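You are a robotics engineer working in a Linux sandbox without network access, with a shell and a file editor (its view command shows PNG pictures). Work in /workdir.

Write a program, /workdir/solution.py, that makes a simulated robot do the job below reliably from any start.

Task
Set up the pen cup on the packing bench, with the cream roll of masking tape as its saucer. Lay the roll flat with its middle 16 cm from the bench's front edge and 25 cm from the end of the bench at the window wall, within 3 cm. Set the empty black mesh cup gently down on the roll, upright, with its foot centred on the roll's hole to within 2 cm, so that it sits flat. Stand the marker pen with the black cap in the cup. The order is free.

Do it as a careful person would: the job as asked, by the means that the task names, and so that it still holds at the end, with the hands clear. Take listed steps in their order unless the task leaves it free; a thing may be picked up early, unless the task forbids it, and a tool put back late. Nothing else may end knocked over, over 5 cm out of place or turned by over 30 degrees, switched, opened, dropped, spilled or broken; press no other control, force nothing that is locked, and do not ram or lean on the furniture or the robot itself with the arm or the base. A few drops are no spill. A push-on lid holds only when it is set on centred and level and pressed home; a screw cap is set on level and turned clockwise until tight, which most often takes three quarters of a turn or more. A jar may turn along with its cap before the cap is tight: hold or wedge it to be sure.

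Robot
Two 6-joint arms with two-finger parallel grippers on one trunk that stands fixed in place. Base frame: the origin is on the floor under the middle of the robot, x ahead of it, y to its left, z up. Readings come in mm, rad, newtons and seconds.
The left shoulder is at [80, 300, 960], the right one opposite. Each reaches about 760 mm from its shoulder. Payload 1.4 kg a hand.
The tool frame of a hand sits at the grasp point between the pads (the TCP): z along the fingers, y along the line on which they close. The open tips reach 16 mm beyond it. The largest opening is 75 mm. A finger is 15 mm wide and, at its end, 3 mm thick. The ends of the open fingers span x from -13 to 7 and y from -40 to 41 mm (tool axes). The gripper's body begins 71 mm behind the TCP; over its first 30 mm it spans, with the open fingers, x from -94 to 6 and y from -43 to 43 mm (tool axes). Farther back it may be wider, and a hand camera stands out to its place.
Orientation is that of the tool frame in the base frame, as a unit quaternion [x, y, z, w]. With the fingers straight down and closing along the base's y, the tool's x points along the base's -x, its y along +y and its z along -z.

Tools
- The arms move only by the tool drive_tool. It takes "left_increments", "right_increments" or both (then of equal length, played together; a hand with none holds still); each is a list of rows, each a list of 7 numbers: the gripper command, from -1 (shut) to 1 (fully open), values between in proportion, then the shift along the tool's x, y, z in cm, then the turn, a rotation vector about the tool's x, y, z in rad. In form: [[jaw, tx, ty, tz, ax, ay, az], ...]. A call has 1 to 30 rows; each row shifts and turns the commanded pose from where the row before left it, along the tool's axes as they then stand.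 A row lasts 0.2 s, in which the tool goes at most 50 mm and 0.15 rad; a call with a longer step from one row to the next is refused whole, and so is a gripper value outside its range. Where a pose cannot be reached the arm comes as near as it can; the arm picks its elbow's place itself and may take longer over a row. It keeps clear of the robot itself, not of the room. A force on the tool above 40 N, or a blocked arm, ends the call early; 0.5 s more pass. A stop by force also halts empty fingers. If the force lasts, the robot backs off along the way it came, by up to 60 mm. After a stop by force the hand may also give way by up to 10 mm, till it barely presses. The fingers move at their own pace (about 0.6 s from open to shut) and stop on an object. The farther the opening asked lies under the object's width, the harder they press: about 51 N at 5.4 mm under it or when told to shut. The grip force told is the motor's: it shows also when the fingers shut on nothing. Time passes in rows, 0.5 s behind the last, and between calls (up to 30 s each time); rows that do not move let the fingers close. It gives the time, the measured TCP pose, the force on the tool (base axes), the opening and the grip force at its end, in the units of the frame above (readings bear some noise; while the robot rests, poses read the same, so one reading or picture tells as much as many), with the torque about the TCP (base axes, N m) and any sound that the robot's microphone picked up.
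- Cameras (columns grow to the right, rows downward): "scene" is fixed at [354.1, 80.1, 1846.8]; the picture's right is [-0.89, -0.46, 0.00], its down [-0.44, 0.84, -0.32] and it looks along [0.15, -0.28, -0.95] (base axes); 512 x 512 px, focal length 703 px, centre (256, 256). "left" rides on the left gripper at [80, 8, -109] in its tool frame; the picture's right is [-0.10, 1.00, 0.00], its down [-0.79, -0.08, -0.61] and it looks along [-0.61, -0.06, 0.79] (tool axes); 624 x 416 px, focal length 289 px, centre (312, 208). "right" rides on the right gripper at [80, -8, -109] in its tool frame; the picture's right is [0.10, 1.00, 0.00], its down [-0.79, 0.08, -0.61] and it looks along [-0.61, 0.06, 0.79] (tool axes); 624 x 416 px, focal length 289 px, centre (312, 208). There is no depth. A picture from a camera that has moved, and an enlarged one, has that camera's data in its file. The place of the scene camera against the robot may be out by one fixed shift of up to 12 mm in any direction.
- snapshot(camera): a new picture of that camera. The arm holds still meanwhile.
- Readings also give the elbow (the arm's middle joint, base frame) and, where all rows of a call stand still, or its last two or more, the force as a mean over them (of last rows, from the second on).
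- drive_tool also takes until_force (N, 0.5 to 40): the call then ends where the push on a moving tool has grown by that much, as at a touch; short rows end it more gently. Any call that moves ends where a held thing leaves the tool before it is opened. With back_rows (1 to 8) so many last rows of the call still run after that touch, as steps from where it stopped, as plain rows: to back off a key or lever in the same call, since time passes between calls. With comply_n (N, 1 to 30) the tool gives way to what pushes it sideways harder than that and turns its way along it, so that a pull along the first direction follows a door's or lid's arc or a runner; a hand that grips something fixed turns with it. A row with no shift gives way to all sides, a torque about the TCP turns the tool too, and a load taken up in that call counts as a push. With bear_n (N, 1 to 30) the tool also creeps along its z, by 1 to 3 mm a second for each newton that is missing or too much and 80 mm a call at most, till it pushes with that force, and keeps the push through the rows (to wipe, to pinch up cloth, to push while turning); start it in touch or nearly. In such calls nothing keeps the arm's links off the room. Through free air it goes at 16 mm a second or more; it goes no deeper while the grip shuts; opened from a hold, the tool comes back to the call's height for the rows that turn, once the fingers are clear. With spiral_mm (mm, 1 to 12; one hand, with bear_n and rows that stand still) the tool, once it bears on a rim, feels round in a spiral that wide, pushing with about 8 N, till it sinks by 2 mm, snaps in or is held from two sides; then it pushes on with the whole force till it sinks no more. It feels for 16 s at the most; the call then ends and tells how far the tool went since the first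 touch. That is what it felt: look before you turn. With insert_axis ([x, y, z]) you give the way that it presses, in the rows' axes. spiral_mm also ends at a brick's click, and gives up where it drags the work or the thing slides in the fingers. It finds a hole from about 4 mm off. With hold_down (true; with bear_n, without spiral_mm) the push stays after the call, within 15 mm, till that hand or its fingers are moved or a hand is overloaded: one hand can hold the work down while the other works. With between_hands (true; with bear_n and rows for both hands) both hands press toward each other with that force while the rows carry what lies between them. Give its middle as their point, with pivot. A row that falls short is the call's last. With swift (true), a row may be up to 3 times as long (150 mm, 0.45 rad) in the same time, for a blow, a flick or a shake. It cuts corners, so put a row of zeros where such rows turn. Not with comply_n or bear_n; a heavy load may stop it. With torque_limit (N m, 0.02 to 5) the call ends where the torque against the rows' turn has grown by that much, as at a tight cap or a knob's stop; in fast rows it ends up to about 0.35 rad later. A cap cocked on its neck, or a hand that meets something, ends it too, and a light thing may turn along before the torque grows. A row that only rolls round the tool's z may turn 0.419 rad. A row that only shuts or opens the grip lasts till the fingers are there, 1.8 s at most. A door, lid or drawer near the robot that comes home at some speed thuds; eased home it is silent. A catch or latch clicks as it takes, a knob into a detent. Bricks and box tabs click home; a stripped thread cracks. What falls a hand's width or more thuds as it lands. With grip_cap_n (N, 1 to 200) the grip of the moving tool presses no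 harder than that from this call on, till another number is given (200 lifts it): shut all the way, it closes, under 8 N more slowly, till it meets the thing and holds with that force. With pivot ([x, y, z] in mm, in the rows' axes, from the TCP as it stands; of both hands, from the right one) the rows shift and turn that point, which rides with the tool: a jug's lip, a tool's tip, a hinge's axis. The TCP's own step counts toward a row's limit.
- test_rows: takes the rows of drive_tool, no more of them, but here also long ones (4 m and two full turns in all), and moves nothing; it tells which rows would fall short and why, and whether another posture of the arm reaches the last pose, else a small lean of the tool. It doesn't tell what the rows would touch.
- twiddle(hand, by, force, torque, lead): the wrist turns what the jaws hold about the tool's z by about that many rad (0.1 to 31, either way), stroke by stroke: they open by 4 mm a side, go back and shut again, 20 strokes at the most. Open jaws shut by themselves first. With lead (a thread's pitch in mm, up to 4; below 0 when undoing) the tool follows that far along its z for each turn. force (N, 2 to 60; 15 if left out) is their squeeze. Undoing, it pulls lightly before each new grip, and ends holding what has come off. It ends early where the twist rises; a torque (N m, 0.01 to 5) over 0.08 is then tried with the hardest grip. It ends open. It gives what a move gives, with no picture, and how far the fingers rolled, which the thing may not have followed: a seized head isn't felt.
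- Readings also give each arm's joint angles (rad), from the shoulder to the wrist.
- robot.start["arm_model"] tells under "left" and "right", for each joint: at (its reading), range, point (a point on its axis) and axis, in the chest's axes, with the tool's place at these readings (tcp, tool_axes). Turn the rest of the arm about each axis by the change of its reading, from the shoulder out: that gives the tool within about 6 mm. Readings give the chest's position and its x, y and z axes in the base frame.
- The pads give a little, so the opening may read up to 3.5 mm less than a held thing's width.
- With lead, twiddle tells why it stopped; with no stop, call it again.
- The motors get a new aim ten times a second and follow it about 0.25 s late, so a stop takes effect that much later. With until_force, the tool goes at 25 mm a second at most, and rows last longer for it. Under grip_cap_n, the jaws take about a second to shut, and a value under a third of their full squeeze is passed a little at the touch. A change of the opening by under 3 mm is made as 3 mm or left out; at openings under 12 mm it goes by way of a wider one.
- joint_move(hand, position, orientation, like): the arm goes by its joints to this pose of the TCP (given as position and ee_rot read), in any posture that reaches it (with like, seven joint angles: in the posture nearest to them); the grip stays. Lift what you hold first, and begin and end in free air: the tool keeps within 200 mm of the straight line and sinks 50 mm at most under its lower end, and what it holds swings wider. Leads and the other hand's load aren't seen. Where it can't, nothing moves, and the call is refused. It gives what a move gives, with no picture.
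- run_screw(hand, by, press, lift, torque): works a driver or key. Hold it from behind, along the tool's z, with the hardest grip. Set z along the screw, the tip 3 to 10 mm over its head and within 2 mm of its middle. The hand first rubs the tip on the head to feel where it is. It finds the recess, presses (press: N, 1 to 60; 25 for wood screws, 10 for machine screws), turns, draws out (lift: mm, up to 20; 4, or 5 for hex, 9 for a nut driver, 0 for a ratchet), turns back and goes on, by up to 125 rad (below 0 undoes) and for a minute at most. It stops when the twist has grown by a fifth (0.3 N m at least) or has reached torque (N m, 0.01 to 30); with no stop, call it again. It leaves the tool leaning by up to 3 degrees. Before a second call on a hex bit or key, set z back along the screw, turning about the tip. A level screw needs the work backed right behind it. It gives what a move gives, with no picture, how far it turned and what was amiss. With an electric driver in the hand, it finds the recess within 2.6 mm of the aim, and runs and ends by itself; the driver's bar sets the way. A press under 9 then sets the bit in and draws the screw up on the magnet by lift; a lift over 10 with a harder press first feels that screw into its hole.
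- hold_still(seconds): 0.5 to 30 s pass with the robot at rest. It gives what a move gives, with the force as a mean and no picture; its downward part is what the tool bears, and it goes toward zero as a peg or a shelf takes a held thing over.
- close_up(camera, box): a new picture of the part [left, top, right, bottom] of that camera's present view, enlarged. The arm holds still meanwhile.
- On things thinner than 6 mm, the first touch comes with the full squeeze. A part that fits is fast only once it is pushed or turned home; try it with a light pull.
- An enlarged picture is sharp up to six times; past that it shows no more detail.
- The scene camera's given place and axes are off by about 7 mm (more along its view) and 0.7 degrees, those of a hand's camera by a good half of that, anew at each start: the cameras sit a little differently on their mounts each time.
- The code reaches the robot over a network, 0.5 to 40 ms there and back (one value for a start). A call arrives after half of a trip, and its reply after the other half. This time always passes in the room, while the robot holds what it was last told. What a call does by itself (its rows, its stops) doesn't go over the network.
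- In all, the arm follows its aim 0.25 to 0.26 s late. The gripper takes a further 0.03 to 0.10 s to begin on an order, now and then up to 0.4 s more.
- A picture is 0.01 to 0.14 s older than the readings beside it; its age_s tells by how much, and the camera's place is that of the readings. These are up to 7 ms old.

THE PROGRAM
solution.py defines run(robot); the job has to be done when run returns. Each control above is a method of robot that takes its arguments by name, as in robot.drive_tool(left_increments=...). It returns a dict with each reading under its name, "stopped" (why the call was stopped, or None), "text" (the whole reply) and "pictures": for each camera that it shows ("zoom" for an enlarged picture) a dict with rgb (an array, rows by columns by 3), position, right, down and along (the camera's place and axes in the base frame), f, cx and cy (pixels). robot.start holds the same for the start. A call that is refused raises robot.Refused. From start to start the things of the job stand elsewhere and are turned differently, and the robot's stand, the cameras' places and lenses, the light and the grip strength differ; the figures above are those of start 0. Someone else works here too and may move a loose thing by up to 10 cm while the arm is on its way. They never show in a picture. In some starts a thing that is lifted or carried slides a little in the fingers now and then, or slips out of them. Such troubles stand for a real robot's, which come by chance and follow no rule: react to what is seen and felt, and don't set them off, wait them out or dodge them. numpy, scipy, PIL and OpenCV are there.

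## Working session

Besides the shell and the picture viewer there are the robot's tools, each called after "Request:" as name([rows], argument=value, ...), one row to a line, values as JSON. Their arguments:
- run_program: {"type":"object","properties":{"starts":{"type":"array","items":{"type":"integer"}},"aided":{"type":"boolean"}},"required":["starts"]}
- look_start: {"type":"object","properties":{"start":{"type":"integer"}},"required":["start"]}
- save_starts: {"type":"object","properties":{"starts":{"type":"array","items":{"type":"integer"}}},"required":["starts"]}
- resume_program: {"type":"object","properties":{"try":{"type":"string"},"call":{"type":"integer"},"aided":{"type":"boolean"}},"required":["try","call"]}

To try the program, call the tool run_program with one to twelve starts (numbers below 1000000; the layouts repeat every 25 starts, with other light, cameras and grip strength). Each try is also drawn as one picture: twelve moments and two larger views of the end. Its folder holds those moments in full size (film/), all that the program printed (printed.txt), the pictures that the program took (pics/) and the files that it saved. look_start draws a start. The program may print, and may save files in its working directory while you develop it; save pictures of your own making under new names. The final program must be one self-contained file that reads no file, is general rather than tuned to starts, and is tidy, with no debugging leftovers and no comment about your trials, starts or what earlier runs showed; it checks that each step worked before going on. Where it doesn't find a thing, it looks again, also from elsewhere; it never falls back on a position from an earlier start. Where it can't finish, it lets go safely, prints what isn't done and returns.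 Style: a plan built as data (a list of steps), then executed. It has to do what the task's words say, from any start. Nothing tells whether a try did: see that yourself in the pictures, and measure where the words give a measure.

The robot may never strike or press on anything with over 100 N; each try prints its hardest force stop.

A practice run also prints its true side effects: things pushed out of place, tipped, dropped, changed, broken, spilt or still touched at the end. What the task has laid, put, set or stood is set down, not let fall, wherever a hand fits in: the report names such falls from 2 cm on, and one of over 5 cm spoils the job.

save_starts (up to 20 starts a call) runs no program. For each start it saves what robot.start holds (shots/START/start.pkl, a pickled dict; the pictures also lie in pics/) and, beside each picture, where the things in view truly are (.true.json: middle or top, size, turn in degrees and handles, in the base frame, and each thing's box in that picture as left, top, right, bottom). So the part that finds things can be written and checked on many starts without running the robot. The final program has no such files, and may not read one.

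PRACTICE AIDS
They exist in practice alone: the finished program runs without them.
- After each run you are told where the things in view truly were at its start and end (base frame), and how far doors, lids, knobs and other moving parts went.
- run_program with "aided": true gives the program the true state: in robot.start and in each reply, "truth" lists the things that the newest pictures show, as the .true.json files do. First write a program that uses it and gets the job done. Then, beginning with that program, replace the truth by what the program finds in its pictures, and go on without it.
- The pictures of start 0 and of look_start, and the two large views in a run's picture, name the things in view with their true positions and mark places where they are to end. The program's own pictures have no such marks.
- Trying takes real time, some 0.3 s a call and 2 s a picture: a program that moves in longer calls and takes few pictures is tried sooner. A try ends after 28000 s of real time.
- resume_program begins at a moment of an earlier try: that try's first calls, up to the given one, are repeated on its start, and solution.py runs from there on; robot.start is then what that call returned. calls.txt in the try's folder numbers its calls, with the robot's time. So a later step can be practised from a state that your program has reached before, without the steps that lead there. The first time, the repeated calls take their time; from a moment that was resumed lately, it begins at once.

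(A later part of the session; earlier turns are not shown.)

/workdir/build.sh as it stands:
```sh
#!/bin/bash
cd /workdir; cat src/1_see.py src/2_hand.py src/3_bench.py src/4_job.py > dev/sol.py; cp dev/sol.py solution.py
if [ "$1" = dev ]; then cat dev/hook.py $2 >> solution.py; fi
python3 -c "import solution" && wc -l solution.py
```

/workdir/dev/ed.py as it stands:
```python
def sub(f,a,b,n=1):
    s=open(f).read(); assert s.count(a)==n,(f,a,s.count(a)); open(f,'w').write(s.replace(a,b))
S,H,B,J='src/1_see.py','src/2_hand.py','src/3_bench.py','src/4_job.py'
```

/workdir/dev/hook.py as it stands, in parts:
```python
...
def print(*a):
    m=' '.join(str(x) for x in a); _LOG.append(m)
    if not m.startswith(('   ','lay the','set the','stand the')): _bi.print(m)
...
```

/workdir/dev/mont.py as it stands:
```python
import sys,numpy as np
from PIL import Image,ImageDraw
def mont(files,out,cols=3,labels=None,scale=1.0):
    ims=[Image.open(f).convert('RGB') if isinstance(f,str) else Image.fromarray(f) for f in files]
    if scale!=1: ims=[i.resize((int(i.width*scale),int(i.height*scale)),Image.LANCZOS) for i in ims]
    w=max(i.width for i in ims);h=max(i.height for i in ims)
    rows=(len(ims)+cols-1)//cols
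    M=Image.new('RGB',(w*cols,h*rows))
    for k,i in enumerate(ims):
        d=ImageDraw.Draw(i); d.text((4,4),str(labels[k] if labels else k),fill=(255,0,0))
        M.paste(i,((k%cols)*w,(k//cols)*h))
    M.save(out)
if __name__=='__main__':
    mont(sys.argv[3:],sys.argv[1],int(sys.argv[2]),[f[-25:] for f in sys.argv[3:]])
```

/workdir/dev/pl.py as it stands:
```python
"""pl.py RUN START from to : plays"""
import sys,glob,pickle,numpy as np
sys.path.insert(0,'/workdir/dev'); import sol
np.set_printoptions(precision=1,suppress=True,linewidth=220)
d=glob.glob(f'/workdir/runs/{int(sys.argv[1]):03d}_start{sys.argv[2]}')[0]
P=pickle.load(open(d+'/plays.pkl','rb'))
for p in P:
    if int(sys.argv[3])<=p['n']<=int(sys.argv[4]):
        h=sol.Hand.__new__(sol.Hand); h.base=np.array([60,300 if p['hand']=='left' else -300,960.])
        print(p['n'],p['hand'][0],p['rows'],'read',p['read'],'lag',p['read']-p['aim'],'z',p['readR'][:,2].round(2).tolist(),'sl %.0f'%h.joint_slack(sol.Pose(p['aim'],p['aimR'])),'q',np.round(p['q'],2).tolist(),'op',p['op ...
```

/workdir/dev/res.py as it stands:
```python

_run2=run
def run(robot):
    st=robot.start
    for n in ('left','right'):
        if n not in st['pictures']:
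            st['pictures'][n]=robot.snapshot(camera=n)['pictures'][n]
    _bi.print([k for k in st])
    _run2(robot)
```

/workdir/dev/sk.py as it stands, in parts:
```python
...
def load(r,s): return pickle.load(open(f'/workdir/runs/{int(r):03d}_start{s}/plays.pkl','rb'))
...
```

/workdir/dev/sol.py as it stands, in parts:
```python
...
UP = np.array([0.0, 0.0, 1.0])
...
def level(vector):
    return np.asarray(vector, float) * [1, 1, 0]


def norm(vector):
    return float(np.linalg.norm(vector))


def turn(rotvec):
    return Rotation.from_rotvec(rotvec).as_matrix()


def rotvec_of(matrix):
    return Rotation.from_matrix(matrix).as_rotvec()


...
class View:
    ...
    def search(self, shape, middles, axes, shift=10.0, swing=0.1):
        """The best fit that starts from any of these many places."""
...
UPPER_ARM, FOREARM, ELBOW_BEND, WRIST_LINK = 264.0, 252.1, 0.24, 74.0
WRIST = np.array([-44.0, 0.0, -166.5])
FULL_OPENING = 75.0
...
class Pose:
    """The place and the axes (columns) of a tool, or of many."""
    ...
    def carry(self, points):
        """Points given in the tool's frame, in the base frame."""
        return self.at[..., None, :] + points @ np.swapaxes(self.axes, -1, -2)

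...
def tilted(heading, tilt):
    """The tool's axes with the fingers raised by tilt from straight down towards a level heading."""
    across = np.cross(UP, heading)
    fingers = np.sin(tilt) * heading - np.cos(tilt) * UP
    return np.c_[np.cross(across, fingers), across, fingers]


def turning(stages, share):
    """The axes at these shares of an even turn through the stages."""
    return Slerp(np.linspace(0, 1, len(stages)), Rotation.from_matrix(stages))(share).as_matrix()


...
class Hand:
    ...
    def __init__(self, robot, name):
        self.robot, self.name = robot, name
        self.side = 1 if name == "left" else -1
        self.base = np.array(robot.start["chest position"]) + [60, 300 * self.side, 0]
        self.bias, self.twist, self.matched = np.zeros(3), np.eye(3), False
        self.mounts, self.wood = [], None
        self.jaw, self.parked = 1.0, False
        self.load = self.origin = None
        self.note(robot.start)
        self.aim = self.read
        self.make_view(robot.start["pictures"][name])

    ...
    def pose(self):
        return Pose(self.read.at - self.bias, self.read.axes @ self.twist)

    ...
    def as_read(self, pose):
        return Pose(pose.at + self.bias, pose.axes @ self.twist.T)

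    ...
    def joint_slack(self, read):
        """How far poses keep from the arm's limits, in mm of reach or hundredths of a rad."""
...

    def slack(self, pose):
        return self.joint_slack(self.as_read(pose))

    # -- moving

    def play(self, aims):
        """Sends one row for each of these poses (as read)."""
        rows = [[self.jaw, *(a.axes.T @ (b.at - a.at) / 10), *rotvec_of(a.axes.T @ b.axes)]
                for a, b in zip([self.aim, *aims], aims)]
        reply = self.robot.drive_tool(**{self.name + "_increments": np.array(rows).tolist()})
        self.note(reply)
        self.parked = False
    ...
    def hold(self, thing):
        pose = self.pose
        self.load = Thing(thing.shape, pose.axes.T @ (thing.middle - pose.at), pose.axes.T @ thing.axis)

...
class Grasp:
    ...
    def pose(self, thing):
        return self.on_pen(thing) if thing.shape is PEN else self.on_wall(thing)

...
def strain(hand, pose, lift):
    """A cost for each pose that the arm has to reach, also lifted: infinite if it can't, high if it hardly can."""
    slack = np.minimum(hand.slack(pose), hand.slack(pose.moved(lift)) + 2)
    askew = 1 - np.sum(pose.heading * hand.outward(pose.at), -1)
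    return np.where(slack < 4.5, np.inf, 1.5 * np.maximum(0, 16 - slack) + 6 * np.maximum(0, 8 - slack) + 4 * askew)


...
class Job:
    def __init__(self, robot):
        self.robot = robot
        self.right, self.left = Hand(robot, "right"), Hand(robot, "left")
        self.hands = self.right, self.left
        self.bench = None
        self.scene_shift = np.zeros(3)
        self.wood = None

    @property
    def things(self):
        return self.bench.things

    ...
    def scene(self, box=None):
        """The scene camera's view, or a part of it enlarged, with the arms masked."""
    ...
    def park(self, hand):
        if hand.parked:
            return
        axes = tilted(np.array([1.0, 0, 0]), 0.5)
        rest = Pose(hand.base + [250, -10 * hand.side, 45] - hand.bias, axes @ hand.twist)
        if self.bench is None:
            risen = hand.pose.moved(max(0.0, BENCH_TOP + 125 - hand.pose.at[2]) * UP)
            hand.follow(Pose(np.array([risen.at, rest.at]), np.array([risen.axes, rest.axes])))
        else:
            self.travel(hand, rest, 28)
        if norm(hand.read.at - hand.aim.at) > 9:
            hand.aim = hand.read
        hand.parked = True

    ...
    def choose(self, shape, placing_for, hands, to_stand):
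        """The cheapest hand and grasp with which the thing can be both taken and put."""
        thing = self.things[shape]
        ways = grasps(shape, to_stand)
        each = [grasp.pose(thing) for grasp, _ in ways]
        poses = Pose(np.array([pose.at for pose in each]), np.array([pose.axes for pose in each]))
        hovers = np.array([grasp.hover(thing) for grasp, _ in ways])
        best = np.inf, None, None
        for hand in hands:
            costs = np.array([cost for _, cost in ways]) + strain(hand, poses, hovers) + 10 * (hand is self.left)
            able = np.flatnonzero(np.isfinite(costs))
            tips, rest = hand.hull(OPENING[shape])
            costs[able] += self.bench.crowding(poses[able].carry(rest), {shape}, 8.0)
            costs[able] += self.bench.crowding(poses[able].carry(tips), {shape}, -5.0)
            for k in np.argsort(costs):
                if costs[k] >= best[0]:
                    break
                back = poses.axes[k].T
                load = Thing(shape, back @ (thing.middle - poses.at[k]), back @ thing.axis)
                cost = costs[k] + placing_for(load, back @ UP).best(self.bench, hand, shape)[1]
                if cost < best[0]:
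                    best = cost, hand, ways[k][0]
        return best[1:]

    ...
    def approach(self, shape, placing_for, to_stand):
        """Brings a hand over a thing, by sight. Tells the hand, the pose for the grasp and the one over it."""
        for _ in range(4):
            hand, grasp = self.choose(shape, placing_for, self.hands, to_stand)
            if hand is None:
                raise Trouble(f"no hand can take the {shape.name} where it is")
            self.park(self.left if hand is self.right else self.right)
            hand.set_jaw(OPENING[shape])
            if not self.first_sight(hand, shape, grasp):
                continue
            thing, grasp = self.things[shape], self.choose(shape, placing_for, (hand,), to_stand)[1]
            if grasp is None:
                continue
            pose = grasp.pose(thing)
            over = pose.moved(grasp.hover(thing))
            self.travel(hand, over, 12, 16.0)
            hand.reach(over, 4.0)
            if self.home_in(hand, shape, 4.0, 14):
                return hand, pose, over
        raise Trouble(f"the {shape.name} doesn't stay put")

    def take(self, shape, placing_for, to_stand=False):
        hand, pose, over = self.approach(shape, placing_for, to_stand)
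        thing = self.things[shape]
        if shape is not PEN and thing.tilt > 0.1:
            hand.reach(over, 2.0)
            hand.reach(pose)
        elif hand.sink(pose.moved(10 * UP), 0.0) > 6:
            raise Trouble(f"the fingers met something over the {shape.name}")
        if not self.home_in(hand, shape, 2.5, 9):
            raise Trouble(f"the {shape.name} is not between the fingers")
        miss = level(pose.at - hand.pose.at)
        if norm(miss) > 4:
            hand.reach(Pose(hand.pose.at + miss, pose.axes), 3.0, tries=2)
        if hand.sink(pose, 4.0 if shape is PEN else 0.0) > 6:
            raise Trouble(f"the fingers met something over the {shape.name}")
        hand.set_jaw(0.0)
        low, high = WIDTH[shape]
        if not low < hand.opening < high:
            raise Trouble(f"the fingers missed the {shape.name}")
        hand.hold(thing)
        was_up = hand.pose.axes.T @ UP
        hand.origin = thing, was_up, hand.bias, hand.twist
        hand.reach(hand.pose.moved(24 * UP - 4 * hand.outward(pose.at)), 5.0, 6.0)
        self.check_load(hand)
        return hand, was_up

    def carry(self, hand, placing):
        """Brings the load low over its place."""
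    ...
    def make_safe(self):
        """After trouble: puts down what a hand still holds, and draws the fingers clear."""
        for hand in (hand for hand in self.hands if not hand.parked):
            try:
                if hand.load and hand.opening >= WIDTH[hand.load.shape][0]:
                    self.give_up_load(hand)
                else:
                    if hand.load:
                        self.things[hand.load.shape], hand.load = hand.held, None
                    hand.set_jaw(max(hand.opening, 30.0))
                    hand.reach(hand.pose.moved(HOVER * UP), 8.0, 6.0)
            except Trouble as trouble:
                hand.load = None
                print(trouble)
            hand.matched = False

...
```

```bash
cd /workdir && grep -v '^      ' runs/018_start117/log.txt | sed -n 1,22p | cut -c1-230; python3 dev/pl.py 18 117 0 24 | cut -c1-230
```

```text
   [10 t133] survey: corner [ 326.8 -305. ] 0.2 dz -9.6 cup [170.4 249.8] z924 t0 roll [162.2 250.9] z862 t0 pen [ 63.  382.6] z859 t90 stands False TRUE roll[504, -46, 862]t0 cup[512, -48, 924]t0 pen[405, 85, 860]t126
stand the pen in the cup
   [10 t133] choose: right tilt 2 turn 12 side 1
   [10 t133] choose: right tilt 2 turn 12 side 1
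   [14 t142] recheck: saw cup
   [16 t148] recheck: saw pen roll cup
   [16 t148] match: right pen d[11.4  9.3 -2.7] 0.9deg bias [11.5  9.9 -2.7] twist [ 0.  -0.2 -0.8] mounts 2
   [17 t153] choose: right tilt 2 turn 16 side 1
   !! call 18 None ['right hand out of reach, approached as far as the arm can: row 3 (row 3: the arm would meet the other arm; short by 14.0 mm and 0.017 rad)']
   !! call 19 None ['right hand out of reach, approached as far as the arm can: row 1 (row 1: the arm would meet the other arm; short by 4.0 mm and 0.0 rad)']
   !! call 20 None ['right hand out of reach, approached as far as the arm can: row 2 (row 2: the arm would meet the other arm; short by 7.0 mm and 0.017 rad)']
   !! call 21 None ['right hand out of reach, approached as far as the arm can: row 2 (row 2: the arm would meet the other arm; short by 7.0 mm and 0.017 rad)']
   !! call 22 None ['right hand out of reach, approached as far as the arm can: row 1 (row 1: the arm would meet the other arm; short by 3.0 mm and 0.0 rad)']
   !! call 23 None ['right hand out of reach, approached as far as the arm can: row 1 (row 1: the arm would meet the other arm; short by 3.0 mm and 0.0 rad)']
the right hand doesn't get where it is sent
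   [30 t167] survey: corner [ 326.8 -305. ] 0.2 dz -9.6 cup [170.4 249.8] z924 t0 roll [162.2 250.9] z862 t0 pen [ 63.  382.6] z859 t90 stands False TRUE roll[504, -46, 862]t0 cup[512, -48, 924]t0 pen[405, 85, 860]t126
stand the pen in the cup
   [30 t167] choose: right tilt 2 turn 16 side 1
   [30 t167] choose: right tilt 2 turn 16 side 1
   [34 t175] recheck: saw cup
   [36 t181] recheck: saw pen roll cup
   [36 t181] match: right pen d[ 1.  -1.3  1.6] 0.1deg bias [12.5  8.7 -1.1] twist [ 0.  -0.2 -0.8] mounts 3
1 r 1 read [ 309.3 -290.1 1004.3] lag [-0.8 -0.1 -0.8] z [0.47, 0.0, -0.88] sl 38 q [0.04, -0.37, 0.0, 2.06, 0.96, 1.59, 0.04] op 74.9 Fz 0.9 ([405.0, 85.0, 860.0], 126)
2 l 1 read [ 309.1  289.4 1004.1] lag [-1.  -0.6 -1. ] z [0.48, -0.0, -0.88] sl 38 q [0.05, -0.38, 0.0, 2.06, 0.96, 1.59, 0.04] op 74.9 Fz 0.8 ([405.0, 85.0, 860.0], 126)
11 r 2 read [ 308.9 -289.6 1004.2] lag [-1.2  0.4 -0.9] z [0.48, 0.0, -0.88] sl 38 q [0.05, -0.37, 0.0, 2.06, 0.96, 1.59, 0.04] op 35.7 Fz 1.0 ([405.0, 85.0, 860.0], 126)
12 r 22 read [353.7  91.1 946.8] lag [ 0.8 -0.6  4.9] z [0.19, 0.1, -0.98] sl 23 q [1.05, 0.82, 0.0, 0.83, 1.31, 1.69, -1.11] op 35.7 Fz -2.8 ([405.0, 85.0, 860.0], 126)
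15 r 22 read [ 310.3 -288.1 1005.1] lag [0.2 1.9 0. ] z [0.48, 0.0, -0.88] sl 38 q [0.06, -0.37, 0.0, 2.06, 0.96, 1.6, 0.05] op 35.7 Fz 0.4 ([405.0, 85.0, 860.0], 126)
17 r 22 read [366.4 100.2 945. ] lag [ 2.  -1.4  5.7] z [0.19, 0.1, -0.98] sl 10 q [1.03, 0.92, 0.0, 0.65, 1.38, 1.69, -1.12] op 35.7 Fz -3.7 ([405.0, 85.0, 860.0], 126)
18 r 5 read [367.1 109.3 930.8] lag [0. 0. 0.] z [0.2, 0.11, -0.97] sl 12 q [1.04, 0.94, 0.0, 0.67, 1.33, 1.69, -1.11] op 35.7 Fz 0.7 ([405.0, 85.0, 860.0], 126)
19 r 5 read [367.1 109.3 930.8] lag [0. 0. 0.] z [0.2, 0.11, -0.97] sl 12 q [1.04, 0.94, 0.0, 0.67, 1.33, 1.69, -1.11] op 35.7 Fz -0.1 ([405.0, 85.0, 860.0], 126)
20 r 5 read [367.  109.3 930.8] lag [0. 0. 0.] z [0.2, 0.11, -0.97] sl 12 q [1.04, 0.94, 0.0, 0.67, 1.33, 1.69, -1.11] op 35.7 Fz 0.9 ([405.0, 85.0, 860.0], 126)
21 r 5 read [367.  109.3 930.8] lag [0. 0. 0.] z [0.2, 0.11, -0.97] sl 12 q [1.04, 0.94, 0.0, 0.67, 1.33, 1.69, -1.11] op 35.7 Fz 0.4 ([405.0, 85.0, 860.0], 126)
22 r 5 read [367.  109.3 930.8] lag [0. 0. 0.] z [0.2, 0.11, -0.97] sl 12 q [1.04, 0.94, 0.0, 0.67, 1.33, 1.69, -1.11] op 35.7 Fz -0.1 ([405.0, 85.0, 860.0], 126)
23 r 5 read [367.  109.4 930.8] lag [0. 0. 0.] z [0.2, 0.11, -0.97] sl 12 q [1.04, 0.94, 0.0, 0.67, 1.33, 1.69, -1.11] op 35.7 Fz 0.9 ([405.0, 85.0, 860.0], 126)
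24 r 2 read [367.  109.4 930.8] lag [0. 0. 0.] z [0.2, 0.11, -0.97] sl 12 q [1.04, 0.94, 0.0, 0.67, 1.33, 1.69, -1.11] op 35.7 Fz 0.5 ([405.0, 85.0, 860.0], 126)
```

```bash
cd /workdir && python3 - <<'EOF'
import sys,glob; sys.path.insert(0,'dev')
from mont import mont
fs=[glob.glob(f'shots/{s}/pics/*left.png')[0] for s in (0,3,7,12,17,21)]
mont(fs,'view/a.png',3,[str(s) for s in (0,3,7,12,17,21)])
import json
for s in range(25):
    t=json.load(open(glob.glob(f'shots/{s}/pics/*scene.true.json')[0]))
    t=t if isinstance(t,list) else t.get('things',t)
    print(s,[(o['name'][:6],o.get('centre') or o.get('middle')) for o in t if o['name'] in('pick-up card','marker pen')])
EOF
grep -h "would meet\|out of reach" runs/0{09,10,11,12,13,14,15}*/log.txt | sed 's/.*(row [0-9]*: //; s/;.*//' | sort | uniq -c
```

```text
0 [('marker', [406.0, -24.0, 859.0]), ('pick-u', [530.0, 130.0, 850.0])]
1 [('marker', [382.0, -38.0, 859.0]), ('pick-u', [480.0, 80.0, 850.0])]
2 [('marker', [420.0, 70.0, 859.0]), ('pick-u', [530.0, 130.0, 850.0])]
3 [('marker', [434.0, 21.0, 859.0]), ('pick-u', [530.0, 130.0, 850.0])]
4 [('marker', [360.0, -28.0, 859.0]), ('pick-u', [430.0, 130.0, 850.0])]
5 [('marker', [420.0, 47.0, 859.0]), ('pick-u', [530.0, 130.0, 850.0])]
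6 [('marker', [426.0, -3.0, 859.0]), ('pick-u', [530.0, 130.0, 850.0])]
7 [('marker', [449.0, 10.0, 859.0]), ('pick-u', [530.0, 130.0, 850.0])]
8 [('marker', [440.0, -20.0, 859.0]), ('pick-u', [530.0, 130.0, 850.0])]
9 [('marker', [413.0, -43.0, 859.0]), ('pick-u', [530.0, 130.0, 850.0])]
10 [('marker', [441.0, 31.0, 859.0]), ('pick-u', [530.0, 130.0, 850.0])]
11 [('marker', [387.0, -82.0, 859.0]), ('pick-u', [480.0, 130.0, 850.0])]
12 [('marker', [419.0, 70.0, 859.0]), ('pick-u', [530.0, 130.0, 850.0])]
13 [('marker', [410.0, -66.0, 859.0]), ('pick-u', [530.0, 80.0, 850.0])]
14 [('marker', [427.0, -92.0, 859.0]), ('pick-u', [530.0, 80.0, 850.0])]
15 [('marker', [427.0, 37.0, 859.0]), ('pick-u', [530.0, 130.0, 850.0])]
16 [('marker', [380.0, -95.0, 859.0]), ('pick-u', [480.0, 80.0, 850.0])]
17 [('marker', [361.0, 21.0, 859.0]), ('pick-u', [480.0, 130.0, 850.0])]
18 [('marker', [464.0, 56.0, 859.0]), ('pick-u', [530.0, 80.0, 850.0])]
19 [('marker', [427.0, -17.0, 859.0]), ('pick-u', [530.0, 130.0, 850.0])]
20 [('marker', [421.0, 49.0, 859.0]), ('pick-u', [530.0, 130.0, 850.0])]
21 [('marker', [366.0, 63.0, 859.0]), ('pick-u', [430.0, 130.0, 850.0])]
22 [('marker', [437.0, 7.0, 859.0]), ('pick-u', [530.0, 130.0, 850.0])]
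23 [('marker', [341.0, 81.0, 859.0]), ('pick-u', [430.0, 130.0, 850.0])]
24 [('marker', [429.0, -27.0, 859.0]), ('pick-u', [530.0, 130.0, 850.0])]
      1 the arm can't take that pose from this posture
```

View /workdir/view/a.png

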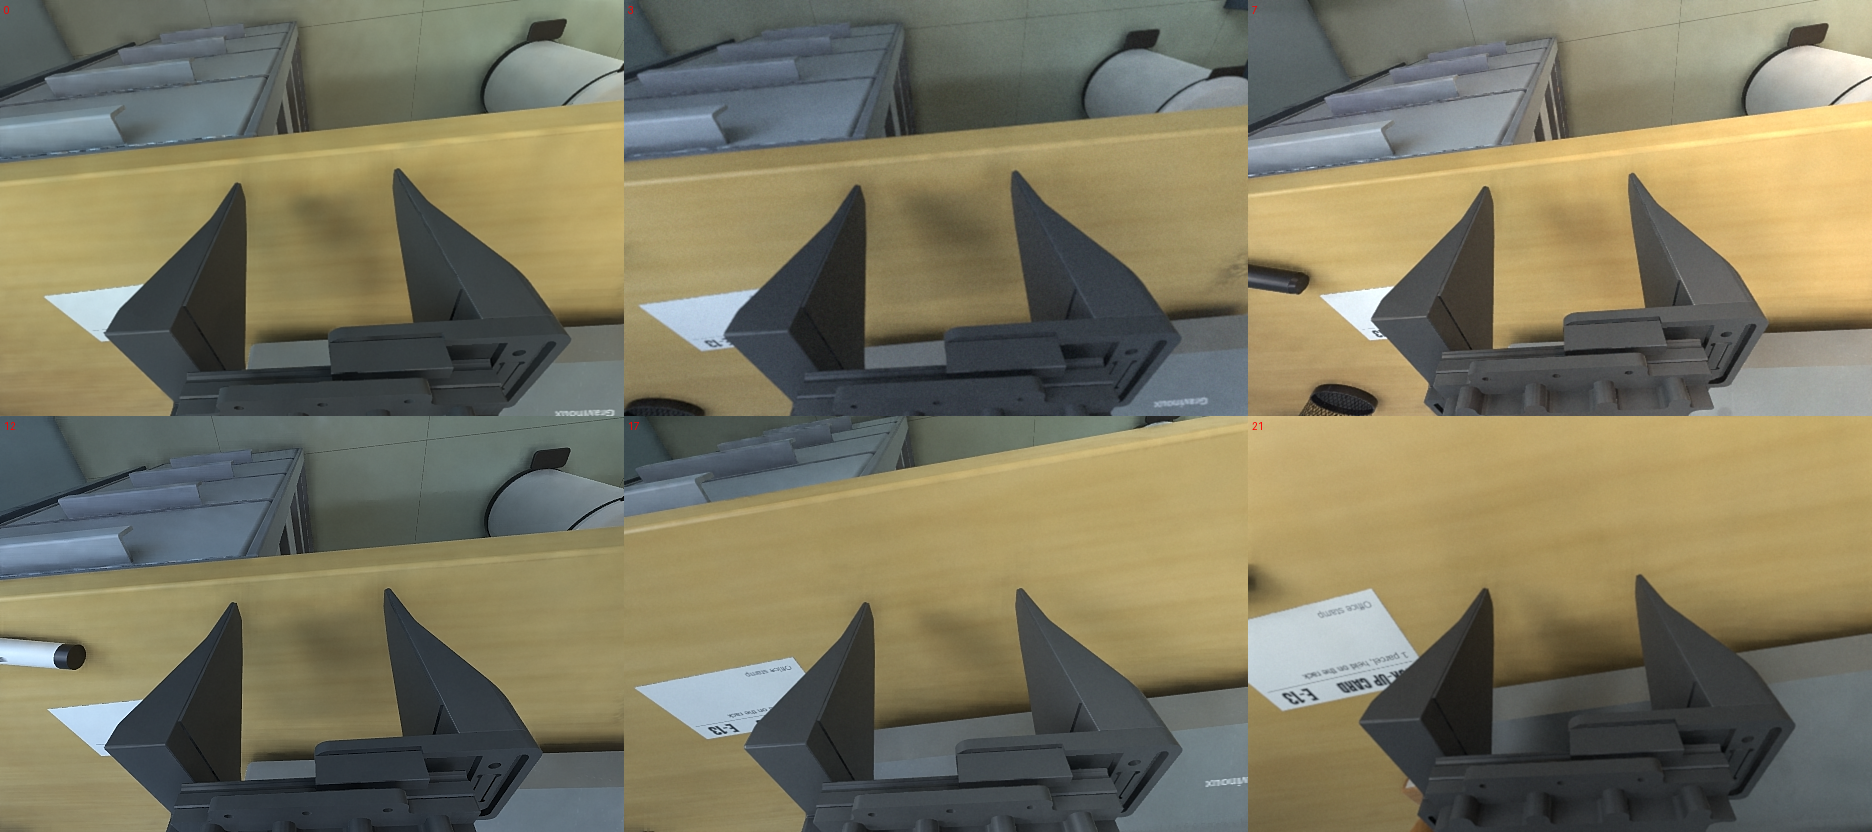

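```bash
cd /workdir && cat > dev/probe.py <<'EOF'

def run(robot):
    import re
    job=Job(robot)
    for h in job.hands: job.park(h)
    out=[]
    rng=np.random.default_rng(0)
    for h,o in ((job.right,job.left),(job.left,job.right)):
        n=0
        while n<26:
            yaw=np.radians(rng.uniform(-60,60)); t=np.radians(rng.uniform(-14,30)); r=np.radians(rng.uniform(-16,16))
            head=np.array([np.sin(yaw),h.side*np.cos(yaw),0])   # tool x (camera side) points along head
            axes=turn(r*head)@tilted(-head,t)
            x=rng.uniform(270,400); z=rng.uniform(870,950)
            ys=-h.side*np.arange(-60,200,10.)
            ps=Pose(np.array([[x,y,z] for y in ys]),np.array([axes]*len(ys)))
            ok=h.joint_slack(ps)>2
            if not ok[:14].all(): continue
            k=len(ys) if ok.all() else np.argmin(ok)
            aims=[ps[i] for i in range(k)]
            rows=[[1.0,*(a.axes.T@(b.at-a.at)/10),*rotvec_of(a.axes.T@b.axes)] for a,b in zip([h.aim,*aims],aims)]
            try: rep=robot.test_rows(**{h.name+'_increments':np.array(rows).tolist()})
            except robot.Refused as e: print('ref',e); n+=1; continue
            n+=1
            out.append((h.name,ps.at[:k],axes,rep['text'],o.read.at,o.read.axes,o.elbow))
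    _pk.dump(out,open('probe.pkl','wb'))
    _bi.print(out[0][3][:600]); _bi.print(sum('other arm' in o[3] for o in out),len(out))
EOF
./build.sh dev dev/probe.py
```

```text
1590 solution.py
```

Request:
run_program(starts=[17], aided=true)

```text
start 17: the program crashed; ended at 3 s after 1 calls; force stops 0; side effects: none; picture: runs/019_start17/film.png
truly, at the start (base frame, mm): masking tape middle [484.0, -130.0, 862.0], turned 94.0 degrees; pen pot middle [633.0, -194.0, 899.0], turned -33.0 degrees; marker pen middle [361.0, 21.0, 859.0], turned -80.0 degrees; pick-up card middle [480.0, 130.0, 850.0], turned -86.0 degrees; rubber stamp middle [640.0, 150.0, 889.0], turned -82.0 degrees; parcel scale middle [755.0, 400.0, 1060.0], turned -90.0 degrees; top drawer middle [561.0, 30.0, 641.0], slid to 0.0 (shut 0.0, open 328.0); tape dispenser middle [800.0, -180.0, 886.0], turned 0.0 degrees; ink pad middle [804.0, 130.0, 857.0], turned -90.0 degrees
truly, at the end (base frame, mm): masking tape middle [484.0, -130.0, 862.0], turned 94.0 degrees; pen pot middle [633.0, -194.0, 899.0], turned -33.0 degrees; marker pen middle [361.0, 21.0, 859.0], turned -80.0 degrees; pick-up card middle [480.0, 130.0, 850.0], turned -86.0 degrees; rubber stamp middle [640.0, 150.0, 889.0], turned -82.0 degrees; parcel scale middle [755.0, 400.0, 1060.0], turned -90.0 degrees; top drawer middle [561.0, 30.0, 641.0], slid to 0.0 (shut 0.0, open 328.0); ink pad middle [804.0, 130.0, 857.0], turned -90.0 degrees
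truly, parts that move: top drawer slides from 0 (shut) to 328 (open) mm: 0 at the start, 0 to 0 on the way, 0 at the end
Traceback (most recent call last):
  File "solution.py", line 1568, in run
    for h in job.hands: job.park(h)
                        ~~~~~~~~^^^
  File "solution.py", line 1141, in park
    hand.follow(Pose(np.array([risen.at, rest.at]), np.array([risen.axes, rest.axes])))
    ~~~~~~~~~~~^^^^^^^^^^^^^^^^^^^^^^^^^^^^^^^^^^^^^^^^^^^^^^^^^^^^^^^^^^^^^^^^^^^^^^^^
  File "solution.py", line 530, in follow
    self.drive(self.as_read(path), pace)
    ~~~~~~~~~~^^^^^^^^^^^^^^^^^^^^^^^^^^
  File "solution.py", line 527, in drive
    self.play([steps[k] for k in range(first, min(count, first + 30))])
    ~~~~~~~~~^^^^^^^^^^^^^^^^^^^^^^^^^^^^^^^^^^^^^^^^^^^^^^^^^^^^^^^^^^
  File "solution.py", line 1548, in _play
    finally: _PL.append(dict(n=_S['n'],t=_S['t'],hand=s.name,aim=s.aim.at.copy(),aimR=s.aim.axes.copy(),read=s.read.at.copy(),readR=s.read.axes.copy(),pose=s.pose.at.copy(),force=_S['rep'].get(s.name+'_wrist_force'),q=_S['rep'].get(s.name+'_joint angles'),open=s.opening,rows=len(rows),sink=_S.get('sink'),load=s.load and s.load.shape.name,truth={k:(_T[n]['centre'],_T[n]['tilt']) for k,n in _NAME.items() if n in _T}))
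                                                                                                                                                                                   ~~^^^^^^^
KeyError: 'rep'
```

```bash
cd /workdir && ./build.sh && (echo "import pickle as _pk, builtins as _bi"; cat dev/probe.py) >> solution.py
```

```text
1456 solution.py
```

Request:
run_program(starts=[17], aided=true)

```text
start 17: the program ran to its end; ended at 6 s after 54 calls; force stops 0; side effects: none; picture: runs/020_start17/film.png
truly, at the start (base frame, mm): masking tape middle [484.0, -130.0, 862.0], turned 94.0 degrees; pen pot middle [633.0, -194.0, 899.0], turned -33.0 degrees; marker pen middle [361.0, 21.0, 859.0], turned -80.0 degrees; pick-up card middle [480.0, 130.0, 850.0], turned -86.0 degrees; rubber stamp middle [640.0, 150.0, 889.0], turned -82.0 degrees; parcel scale middle [755.0, 400.0, 1060.0], turned -90.0 degrees; top drawer middle [561.0, 30.0, 641.0], slid to 0.0 (shut 0.0, open 328.0); tape dispenser middle [800.0, -180.0, 886.0], turned 0.0 degrees; ink pad middle [804.0, 130.0, 857.0], turned -90.0 degrees
truly, at the end (base frame, mm): masking tape middle [484.0, -130.0, 862.0], turned 94.0 degrees; pen pot middle [633.0, -194.0, 899.0], turned -33.0 degrees; marker pen middle [361.0, 21.0, 859.0], turned -80.0 degrees; pick-up card middle [480.0, 130.0, 850.0], turned -86.0 degrees; rubber stamp middle [640.0, 150.0, 889.0], turned -82.0 degrees
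truly, parts that move: top drawer slides from 0 (shut) to 328 (open) mm: 0 at the start, 0 to 0 on the way, 0 at the end
every row is in reach
19 52
```

```bash
cd /workdir && cp good_016.py solution.py && python3 - <<'EOF'
import pickle,re,sys,numpy as np
sys.path.insert(0,'dev'); import sol
from sol import *
out=pickle.load(open('runs/020_start17/probe.pkl','rb'))
print([o[3][:300] for o in out if 'other arm' in o[3]][0])
res=[];free=[]
for name,at,axes,text,oat,oax,oel in out:
    m=re.search(r'rows? (\d+)[^;\n]*other arm',text)
    def dist(k):
        w=at[k]+axes@WRIST; ow=oat+oax@WRIST
        return np.linalg.norm(w-ow), np.linalg.norm(level(w-ow)), np.linalg.norm(w-(ow+oat)/2), abs(w[1]-ow[1])
    if m: res.append(dist(int(m.group(1))-1))
    else: free.append(dist(len(at)-1))
np.set_printoptions(precision=0,suppress=True,linewidth=200)
print(np.array(res).T); print(np.sort(np.array(free)[:,0]))
EOF
```

```text
right hand would fall short: row 23, 24, 25, 26 (row 23: the arm would meet the other arm; short by 9.0 mm and 0.0 rad; no clear posture reaches the last pose from here; it does with the tool turned by [0.244, 0.017, 0.087] rad about the base axes)
[[182. 174. 187. 196. 204. 183. 195. 190. 194. 180. 167. 178. 191. 160. 202. 181. 198. 193. 188.]
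 [152. 149. 147. 146. 151. 163. 156. 154. 160. 149. 144. 156. 157. 141. 150. 156. 151. 147. 156.]
 [151. 146. 158. 151. 163. 159. 155. 154. 158. 153. 148. 154. 154. 136. 158. 150. 164. 150. 157.]
 [151. 145. 137. 144. 151. 159. 150. 152. 155. 148. 142. 154. 149. 133. 149. 146. 144. 145. 156.]]
[151. 155. 156. 156. 166. 172. 173. 173. 176. 178. 194. 198. 198. 200. 204. 204. 206. 210. 214. 215. 215. 218. 227. 228. 236. 237. 242. 244. 246. 256. 273. 282. 296.]
```

```bash
cd /workdir; cat runs/017_start121/printed.txt; ls runs/017_start121/pics | grep png | tail -32 | tr '\n' ' '; python3 - <<'EOF'
import sys; sys.path.insert(0,'dev')
from mont import mont
d='runs/016_start103/pics/'
fs=[d+n for n in ('114_right.png','118_right.png','115_scene.png','124_scene.png')]
mont(fs,'view/a.png',2,[f[-13:] for f in fs])
EOF
```

```text
lay the roll at its place
set the cup on the roll
stand the pen in the cup
the hand doesn't see the pen
stand the pen in the cup
all done
080_scene.png 083_right.png 084_scene.png 103_scene.png 104_zoom.png 105_zoom.png 106_zoom.png 107_zoom.png 111_left.png 112_scene.png 114_scene.png 119_left.png 124_scene.png 125_zoom.png 126_zoom.png 127_zoom.png 131_left.png 132_scene.png 134_scene.png 138_left.png 143_left.png 153_left.png 154_scene.png 156_left.png 157_left.png 161_left.png 187_scene.png 188_zoom.png 189_zoom.png 190_zoom.png 191_zoom.png 192_zoom.png 
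```

View /workdir/view/a.png

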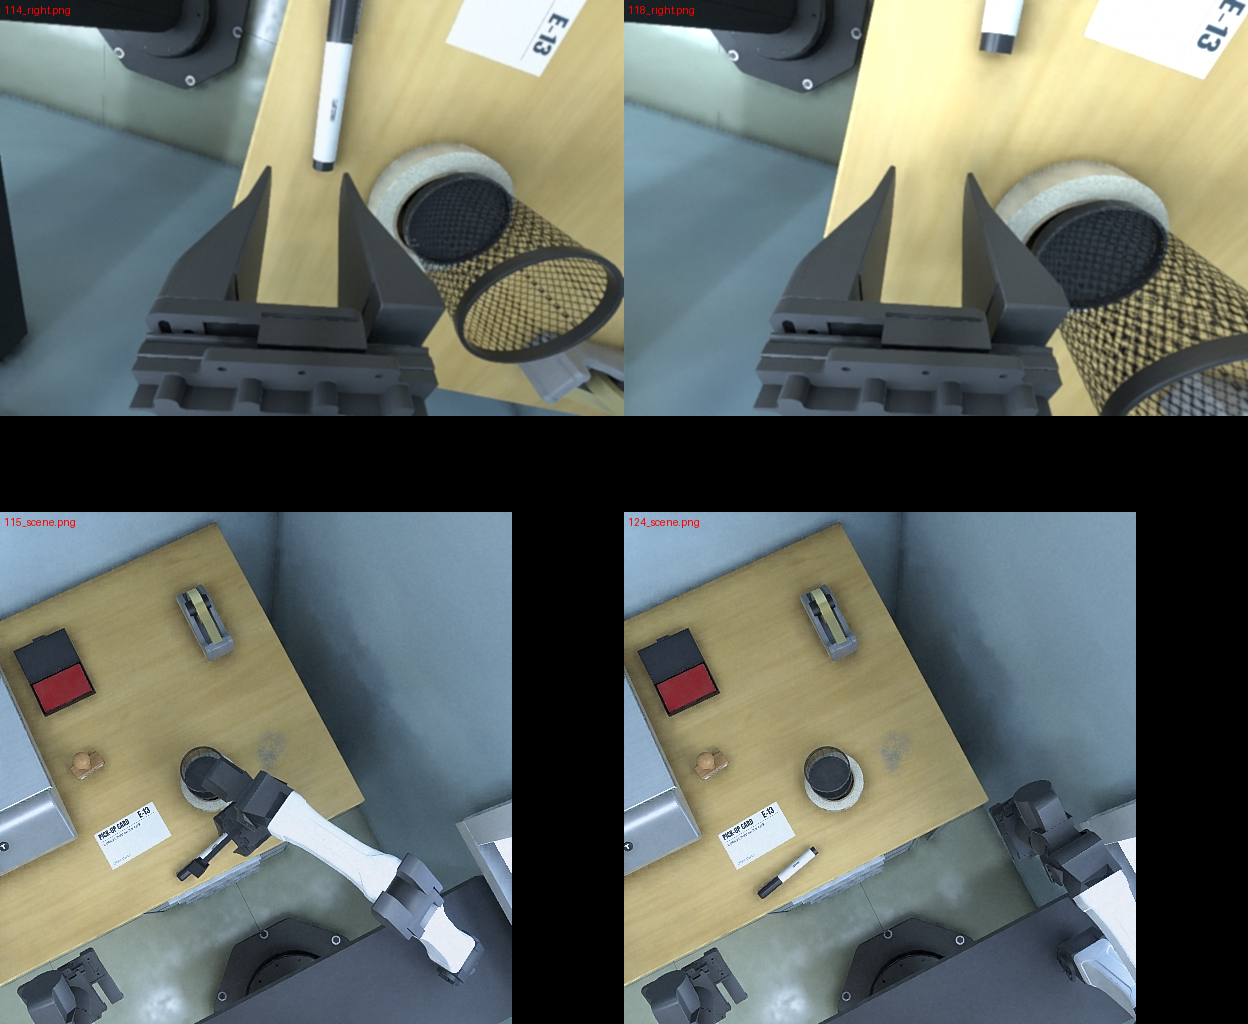

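```bash
cd /workdir && cp -r src src_017 && python3 - <<'EOF'
import sys; sys.path.insert(0,'dev')
from ed import *
sub(H,'''def turning(stages, share):''','''def waiting(chest, side):
    """Where an arm waits: drawn in and, on the left, where there is no wall, swung out of the other's way."""
    heading = turn((0.52 if side > 0 else 0.04) * UP)[:, 0]
    return Pose(chest + [60, 300 * side, 45] + 250 * heading, tilted(heading, 0.5))


def turning(stages, share):''')
sub(H,'''WRIST = np.array([-44.0, 0.0, -166.5])''','''WRIST, WRISTS_APART = np.array([-44.0, 0.0, -166.5]), 165.0''')
sub(H,'''        self.base = np.array(robot.start["chest position"]) + [60, 300 * self.side, 0]
''','''        chest = np.array(robot.start["chest position"], float)
        self.base = chest + [60, 300 * self.side, 0]
        self.rest, self.other_wrist = waiting(chest, self.side), waiting(chest, -self.side).carry(WRIST[None])[0]
''')
sub(H,'''        self.load = self.origin = None
''','''        self.load = self.origin = None
        self.going_for, self.failed = None, []
''')
sub(H,'''    def slack(self, pose):
        return self.joint_slack(self.as_read(pose))
''','''    def slack(self, pose):
        """How far poses keep from the arm's limits and from the other arm, which waits."""
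        read = self.as_read(pose)
        apart = np.linalg.norm(level(read.at + read.axes @ WRIST - self.other_wrist), axis=-1)
        return np.minimum(self.joint_slack(read), apart - WRISTS_APART)

    def doubt(self, poses):
        """A cost for each grasp that is like one that has failed."""
        return sum(25.0 * ((np.linalg.norm(poses.at - pose.at, axis=-1) < 15)
                           & (np.sum(poses.axes * pose.axes, (-1, -2)) > 2.96)) for pose in self.failed)
''')
sub(J,'''        axes = tilted(np.array([1.0, 0, 0]), 0.5)
        rest = Pose(hand.base + [250, -10 * hand.side, 45] - hand.bias, axes @ hand.twist)
''','''        rest = Pose(hand.rest.at - hand.bias, hand.rest.axes @ hand.twist)
''')
sub(J,'''            costs = np.array([cost for _, cost in ways]) + strain(hand, poses, hovers) + 10 * (hand is self.left)
''','''            costs = np.array([cost for _, cost in ways]) + 10 * (hand is self.left)
            costs += strain(hand, poses, hovers) + hand.doubt(poses)
''')
sub(J,'''            self.park(self.left if hand is self.right else self.right)
''','''            self.park(self.left if hand is self.right else self.right)
            hand.going_for = grasp.pose(self.things[shape])
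''')
sub(J,'''            pose = grasp.pose(thing)
            over = pose.moved''','''            hand.going_for = pose = grasp.pose(thing)
            over = pose.moved''')
sub(J,'''        hand.hold(thing)
        was_up''','''        hand.hold(thing)
        hand.going_for = None
        was_up''')
sub(J,'''        """After trouble: puts down what a hand still holds, and draws the fingers clear."""
        for hand in (hand for hand in self.hands if not hand.parked):
            try:''','''        """After trouble: notes a grasp that has failed, puts down what is held, and draws the fingers clear."""
        for hand in self.hands:
            if hand.going_for:
                hand.failed.append(hand.going_for)
                hand.going_for = None
        for hand in (hand for hand in self.hands if not hand.parked):
            try:''')
EOF
./build.sh dev dev/res.py; cat dev/fake.py | head -70
```

```text
1595 solution.py
"""offline planner test: perfect readings, perception replaced by truth"""
import sys,pickle,io,contextlib,time; sys.path.insert(0,'/workdir/dev')
import sol,lay,numpy as np
from sol import *
from multiprocessing import Pool
np.set_printoptions(precision=1,suppress=True,linewidth=200)
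NAME={ROLL:'masking tape',CUP:'pen pot',PEN:'marker pen'}
class R:
    class Refused(Exception): pass
    def __init__(s,i): s.start=pickle.load(open(f'/workdir/shots/{i}/start.pkl','rb'))
    def snapshot(s,camera): return s.start
W={}; LOG=[]
def play(s,rows):
    s.aim=rows[-1]
    s.read=s.aim; s.parked=False; LOG.append(len(rows))
    if s.jaw>-0.99: s.opening=(s.jaw+1)*37.5
    elif s.load is None: s.opening={ROLL:18,CUP:5,PEN:16}[W['target']]
Hand.play=play
def sink(s,pose,near=0):
    s.nudge(pose.at-s.pose.at+5*UP*(near>5)); return 0.0
Hand.sink=sink
Hand.find_mount=lambda s,v:None
def survey(s):
    for h in s.hands: s.park(h)
    if s.bench is None:
        v=View(s.robot.start['pictures']['scene'])
        s.bench=Bench(*find_corner(v)); off=W['off']=s.bench.corner-np.r_[W['corner'],850]
        for h in s.hands: h.read=h.aim=h.read; h.bias=-off+W['rng'].normal(size=3)*4; h.twist=turn(W['rng'].normal(size=3)*0.025)
        for sh,t in W['orig'].items(): s.things[sh]=Thing(sh,t.middle+off,t.axis)
        for h in s.hands:
            k=h.read; h.read=W['start'][h.name]; h.hide_from(v); h.read=k
        s.bench.map_clutter(v)
        for sh,t in W['th'].items(): s.things[sh]=Thing(sh,t.middle+off,t.axis)
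    s.bench.pen_stands=abs(s.things[PEN].axis[2])>0.7
    for sh in (ROLL,CUP,PEN): s.settle(s.things[sh])
Job.survey=survey
Job.recheck=lambda s,sh:set(sh)
def home_in(s,hand,shape,*a):
    W['target']=shape; hand.matched=True; return True
Job.home_in=home_in
Job.sight=lambda s,v,sh,sp:s.things[sh]
Hand.look=lambda s:None
Hand.match=lambda s,a,b,p:setattr(s,'matched',True)
Job.check_load=lambda s,h:None
_ch=Job.choose
def choose(s,shape,*a):
    r=_ch(s,shape,*a); W['ch'][shape.name]=r[0] and (r[0].name[0],round(np.degrees(r[1].tilt)),round(np.degrees(r[1].turn)),r[1].side); return r
Job.choose=choose
def one(a):
    i,seed=a; rng=np.random.default_rng(seed*100+i); W.clear(); LOG.clear(); T=lay.truth(i); c=np.array(lay.corner(i),float)[:2]
    th={}
    for sh,n in NAME.items():
        y=np.radians(T[n]['yaw']); th[sh]=Thing(sh,np.array(T[n]['centre']),np.array([np.cos(y),np.sin(y),0]) if sh is PEN else UP)
    W['orig']=dict(th); mv=''
    if seed:
        sh=[ROLL,CUP,PEN][seed%3]
        for _ in range(1000):
            d=unit(level(rng.normal(size=3)))*rng.uniform(55,100); t=Thing(sh,th[sh].middle+d,turn(UP*rng.uniform(-.3,.3))@th[sh].axis)
            sk=t.skin()
            if (sk[:,:2]-c).min()>5 and all(Bench.gap(sk,o).min()>5 for k,o in th.items() if k is not sh) and norm(t.middle[:2]-c-[300,450])>100 and norm(t.middle[:2]-c-[460,120])>110 and (sk[:,1]-c[1]).max()<470: break
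        th[sh]=t; mv=f"{sh.name}->{t.middle[:2]-c}"
    r=R(i); W.update(th=th,corner=c,rng=rng,ch={})
    W['start']={n:Pose(np.array(r.start[n+'_position']),Rotation.from_quat(r.start[n+'_ee_rot']).as_matrix()) for n in ('left','right')}
    o=io.StringIO(); t0=time.time()
    with contextlib.redirect_stdout(o):
        try: run(r)
        except Exception:
            import traceback; print(traceback.format_exc())
    L=o.getvalue().strip().split('\n')
    return i,seed,mv,L,dict(W['ch']),sum(LOG),time.time()-t0
```

```bash
cd /workdir && python3 - <<'EOF'
import sys; sys.path.insert(0,'dev')
from ed import *
sub(H,'''        self.going_for, self.failed = None, []
''','''        self.failed = []
''')
sub(J,'''        self.wood = None

    @property
    def things''','''        self.wood = self.attempt = None

    @property
    def things''')
sub(J,'''            hand.going_for = grasp.pose(self.things[shape])
''','''            self.attempt = hand, grasp.pose(self.things[shape])
''')
sub(J,'''            hand.going_for = pose = grasp.pose(thing)
''','''            pose = grasp.pose(thing)
            self.attempt = hand, pose
''')
sub(J,'''        hand.going_for = None
        was_up''','''        self.attempt = None
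        was_up''')
sub(J,'''        for hand in self.hands:
            if hand.going_for:
                hand.failed.append(hand.going_for)
                hand.going_for = None
''','''        if self.attempt:
            (hand, pose), self.attempt = self.attempt, None
            hand.failed.append(pose)
''')
EOF
./build.sh dev dev/res.py; tail -22 dev/fake.py; time python3 dev/fake.py 0 7 > /tmp/fake.txt 2>&1; grep -c . /tmp/fake.txt; grep -i "BAD\|Trace" /tmp/fake.txt | cut -c1-260; tail -3 /tmp/fake.txt | cut -c1-200
```

```text
1595 solution.py
            d=unit(level(rng.normal(size=3)))*rng.uniform(55,100); t=Thing(sh,th[sh].middle+d,turn(UP*rng.uniform(-.3,.3))@th[sh].axis)
            sk=t.skin()
            if (sk[:,:2]-c).min()>5 and all(Bench.gap(sk,o).min()>5 for k,o in th.items() if k is not sh) and norm(t.middle[:2]-c-[300,450])>100 and norm(t.middle[:2]-c-[460,120])>110 and (sk[:,1]-c[1]).max()<470: break
        th[sh]=t; mv=f"{sh.name}->{t.middle[:2]-c}"
    r=R(i); W.update(th=th,corner=c,rng=rng,ch={})
    W['start']={n:Pose(np.array(r.start[n+'_position']),Rotation.from_quat(r.start[n+'_ee_rot']).as_matrix()) for n in ('left','right')}
    o=io.StringIO(); t0=time.time()
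    with contextlib.redirect_stdout(o):
        try: run(r)
        except Exception:
            import traceback; print(traceback.format_exc())
    L=o.getvalue().strip().split('\n')
    return i,seed,mv,L,dict(W['ch']),sum(LOG),time.time()-t0
if __name__=='__main__':
    seeds=range(int(sys.argv[1]),int(sys.argv[2]),3 if "-3" in sys.argv else 1); sys.argv=[a for a in sys.argv if a!="-3"]; ii=[int(x) for x in sys.argv[3:]] or range(25)
    bad=0
    with Pool(2) as p:
        for i,seed,mv,L,ch,rows,dt in p.imap(one,[(i,s) for s in seeds for i in ii]):
            bad+=L[-1]!='all done'
            tr=[l for l in L if not l.startswith(('lay the','set the','stand the','not done','all done'))]
            if tr or L[-1]!="all done" or len(L)>5 or ch["pen"][3]<0: print('BAD' if L[-1]!='all done' else 'ok ',i,seed,mv,list(ch.values())[-1],len(L),[(l[:44],tr.count(l)) for l in dict.fromkeys(tr)][:3],flush=True)
    print('bad',bad)
9
BAD 7 4 cup->[396.3 242.8] None 17 [('no hand can take the cup where it is', 7)]
bad 1
ok  1 5 pen->[ 74.7 364.5] ('r', -2, 8, -1) 4 []
ok  10 6 roll->[144.3  73.5] ('r', 6, 12, -1) 4 []
bad 1
real	5m46.196s
user	10m34.581s
sys	0m3.715s
```

Request:
resume_program(try="017_start117", call=121, aided=true)

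```text
start 117: the program ran to its end; ended at 227 s after 74 calls; force stops 0; side effects: none; picture: runs/021_start117/film.png
truly, at the start (base frame, mm): masking tape middle [484.0, -130.0, 862.0], turned 94.0 degrees; pen pot middle [633.0, -194.0, 899.0], turned -33.0 degrees; marker pen middle [361.0, 21.0, 859.0], turned -80.0 degrees; pick-up card middle [480.0, 130.0, 850.0], turned -86.0 degrees; rubber stamp middle [640.0, 150.0, 889.0], turned -82.0 degrees; parcel scale middle [755.0, 400.0, 1060.0], turned -90.0 degrees; top drawer middle [561.0, 30.0, 641.0], slid to 0.0 (shut 0.0, open 328.0); tape dispenser middle [800.0, -180.0, 886.0], turned 0.0 degrees; ink pad middle [804.0, 130.0, 857.0], turned -90.0 degrees
truly, at the end (base frame, mm): masking tape middle [504.0, -46.0, 862.0], turned 97.0 degrees; pen pot middle [512.0, -48.0, 924.0], turned 1.0 degrees; marker pen middle [530.0, -51.0, 945.0], turned 170.0 degrees; parcel scale tare button middle [556.0, 340.0, 914.0], slid to -0.0 (shut 0.0, open 2.0); pick-up card middle [480.0, 130.0, 850.0], turned -86.0 degrees
truly, parts that move: top drawer slides from 0 (shut) to 328 (open) mm: 0 at the start, 0 to 0 on the way, 0 at the end; parcel scale tare button slides from 0 (shut) to 2 (open) mm: -0 at the start, -0 to -0 on the way, -0 at the end; ink pad lid turns from 0 (shut) to 170 (open) degrees: 170 at the start, 170 to 170 on the way, 170 at the end
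['stopped', 'text', 't', 'left_position', 'left_ee_rot', 'left_wrist_force', 'left_moment', 'left_opening', 'left_finger_force', 'left_joint angles', 'left_elbow', 'right_position', 'right_ee_rot', 'right_wrist_force', 'right_moment', 'right_opening', 'right_finger_force', 'right_joint angles', 'right_elbow', "right joints allow a turn about the tool's z of", 'chest position', 'chest axes', 'truth', 'pictures', 'arm_model']
all done
cpu 17.9 calls 72 pics 26
```

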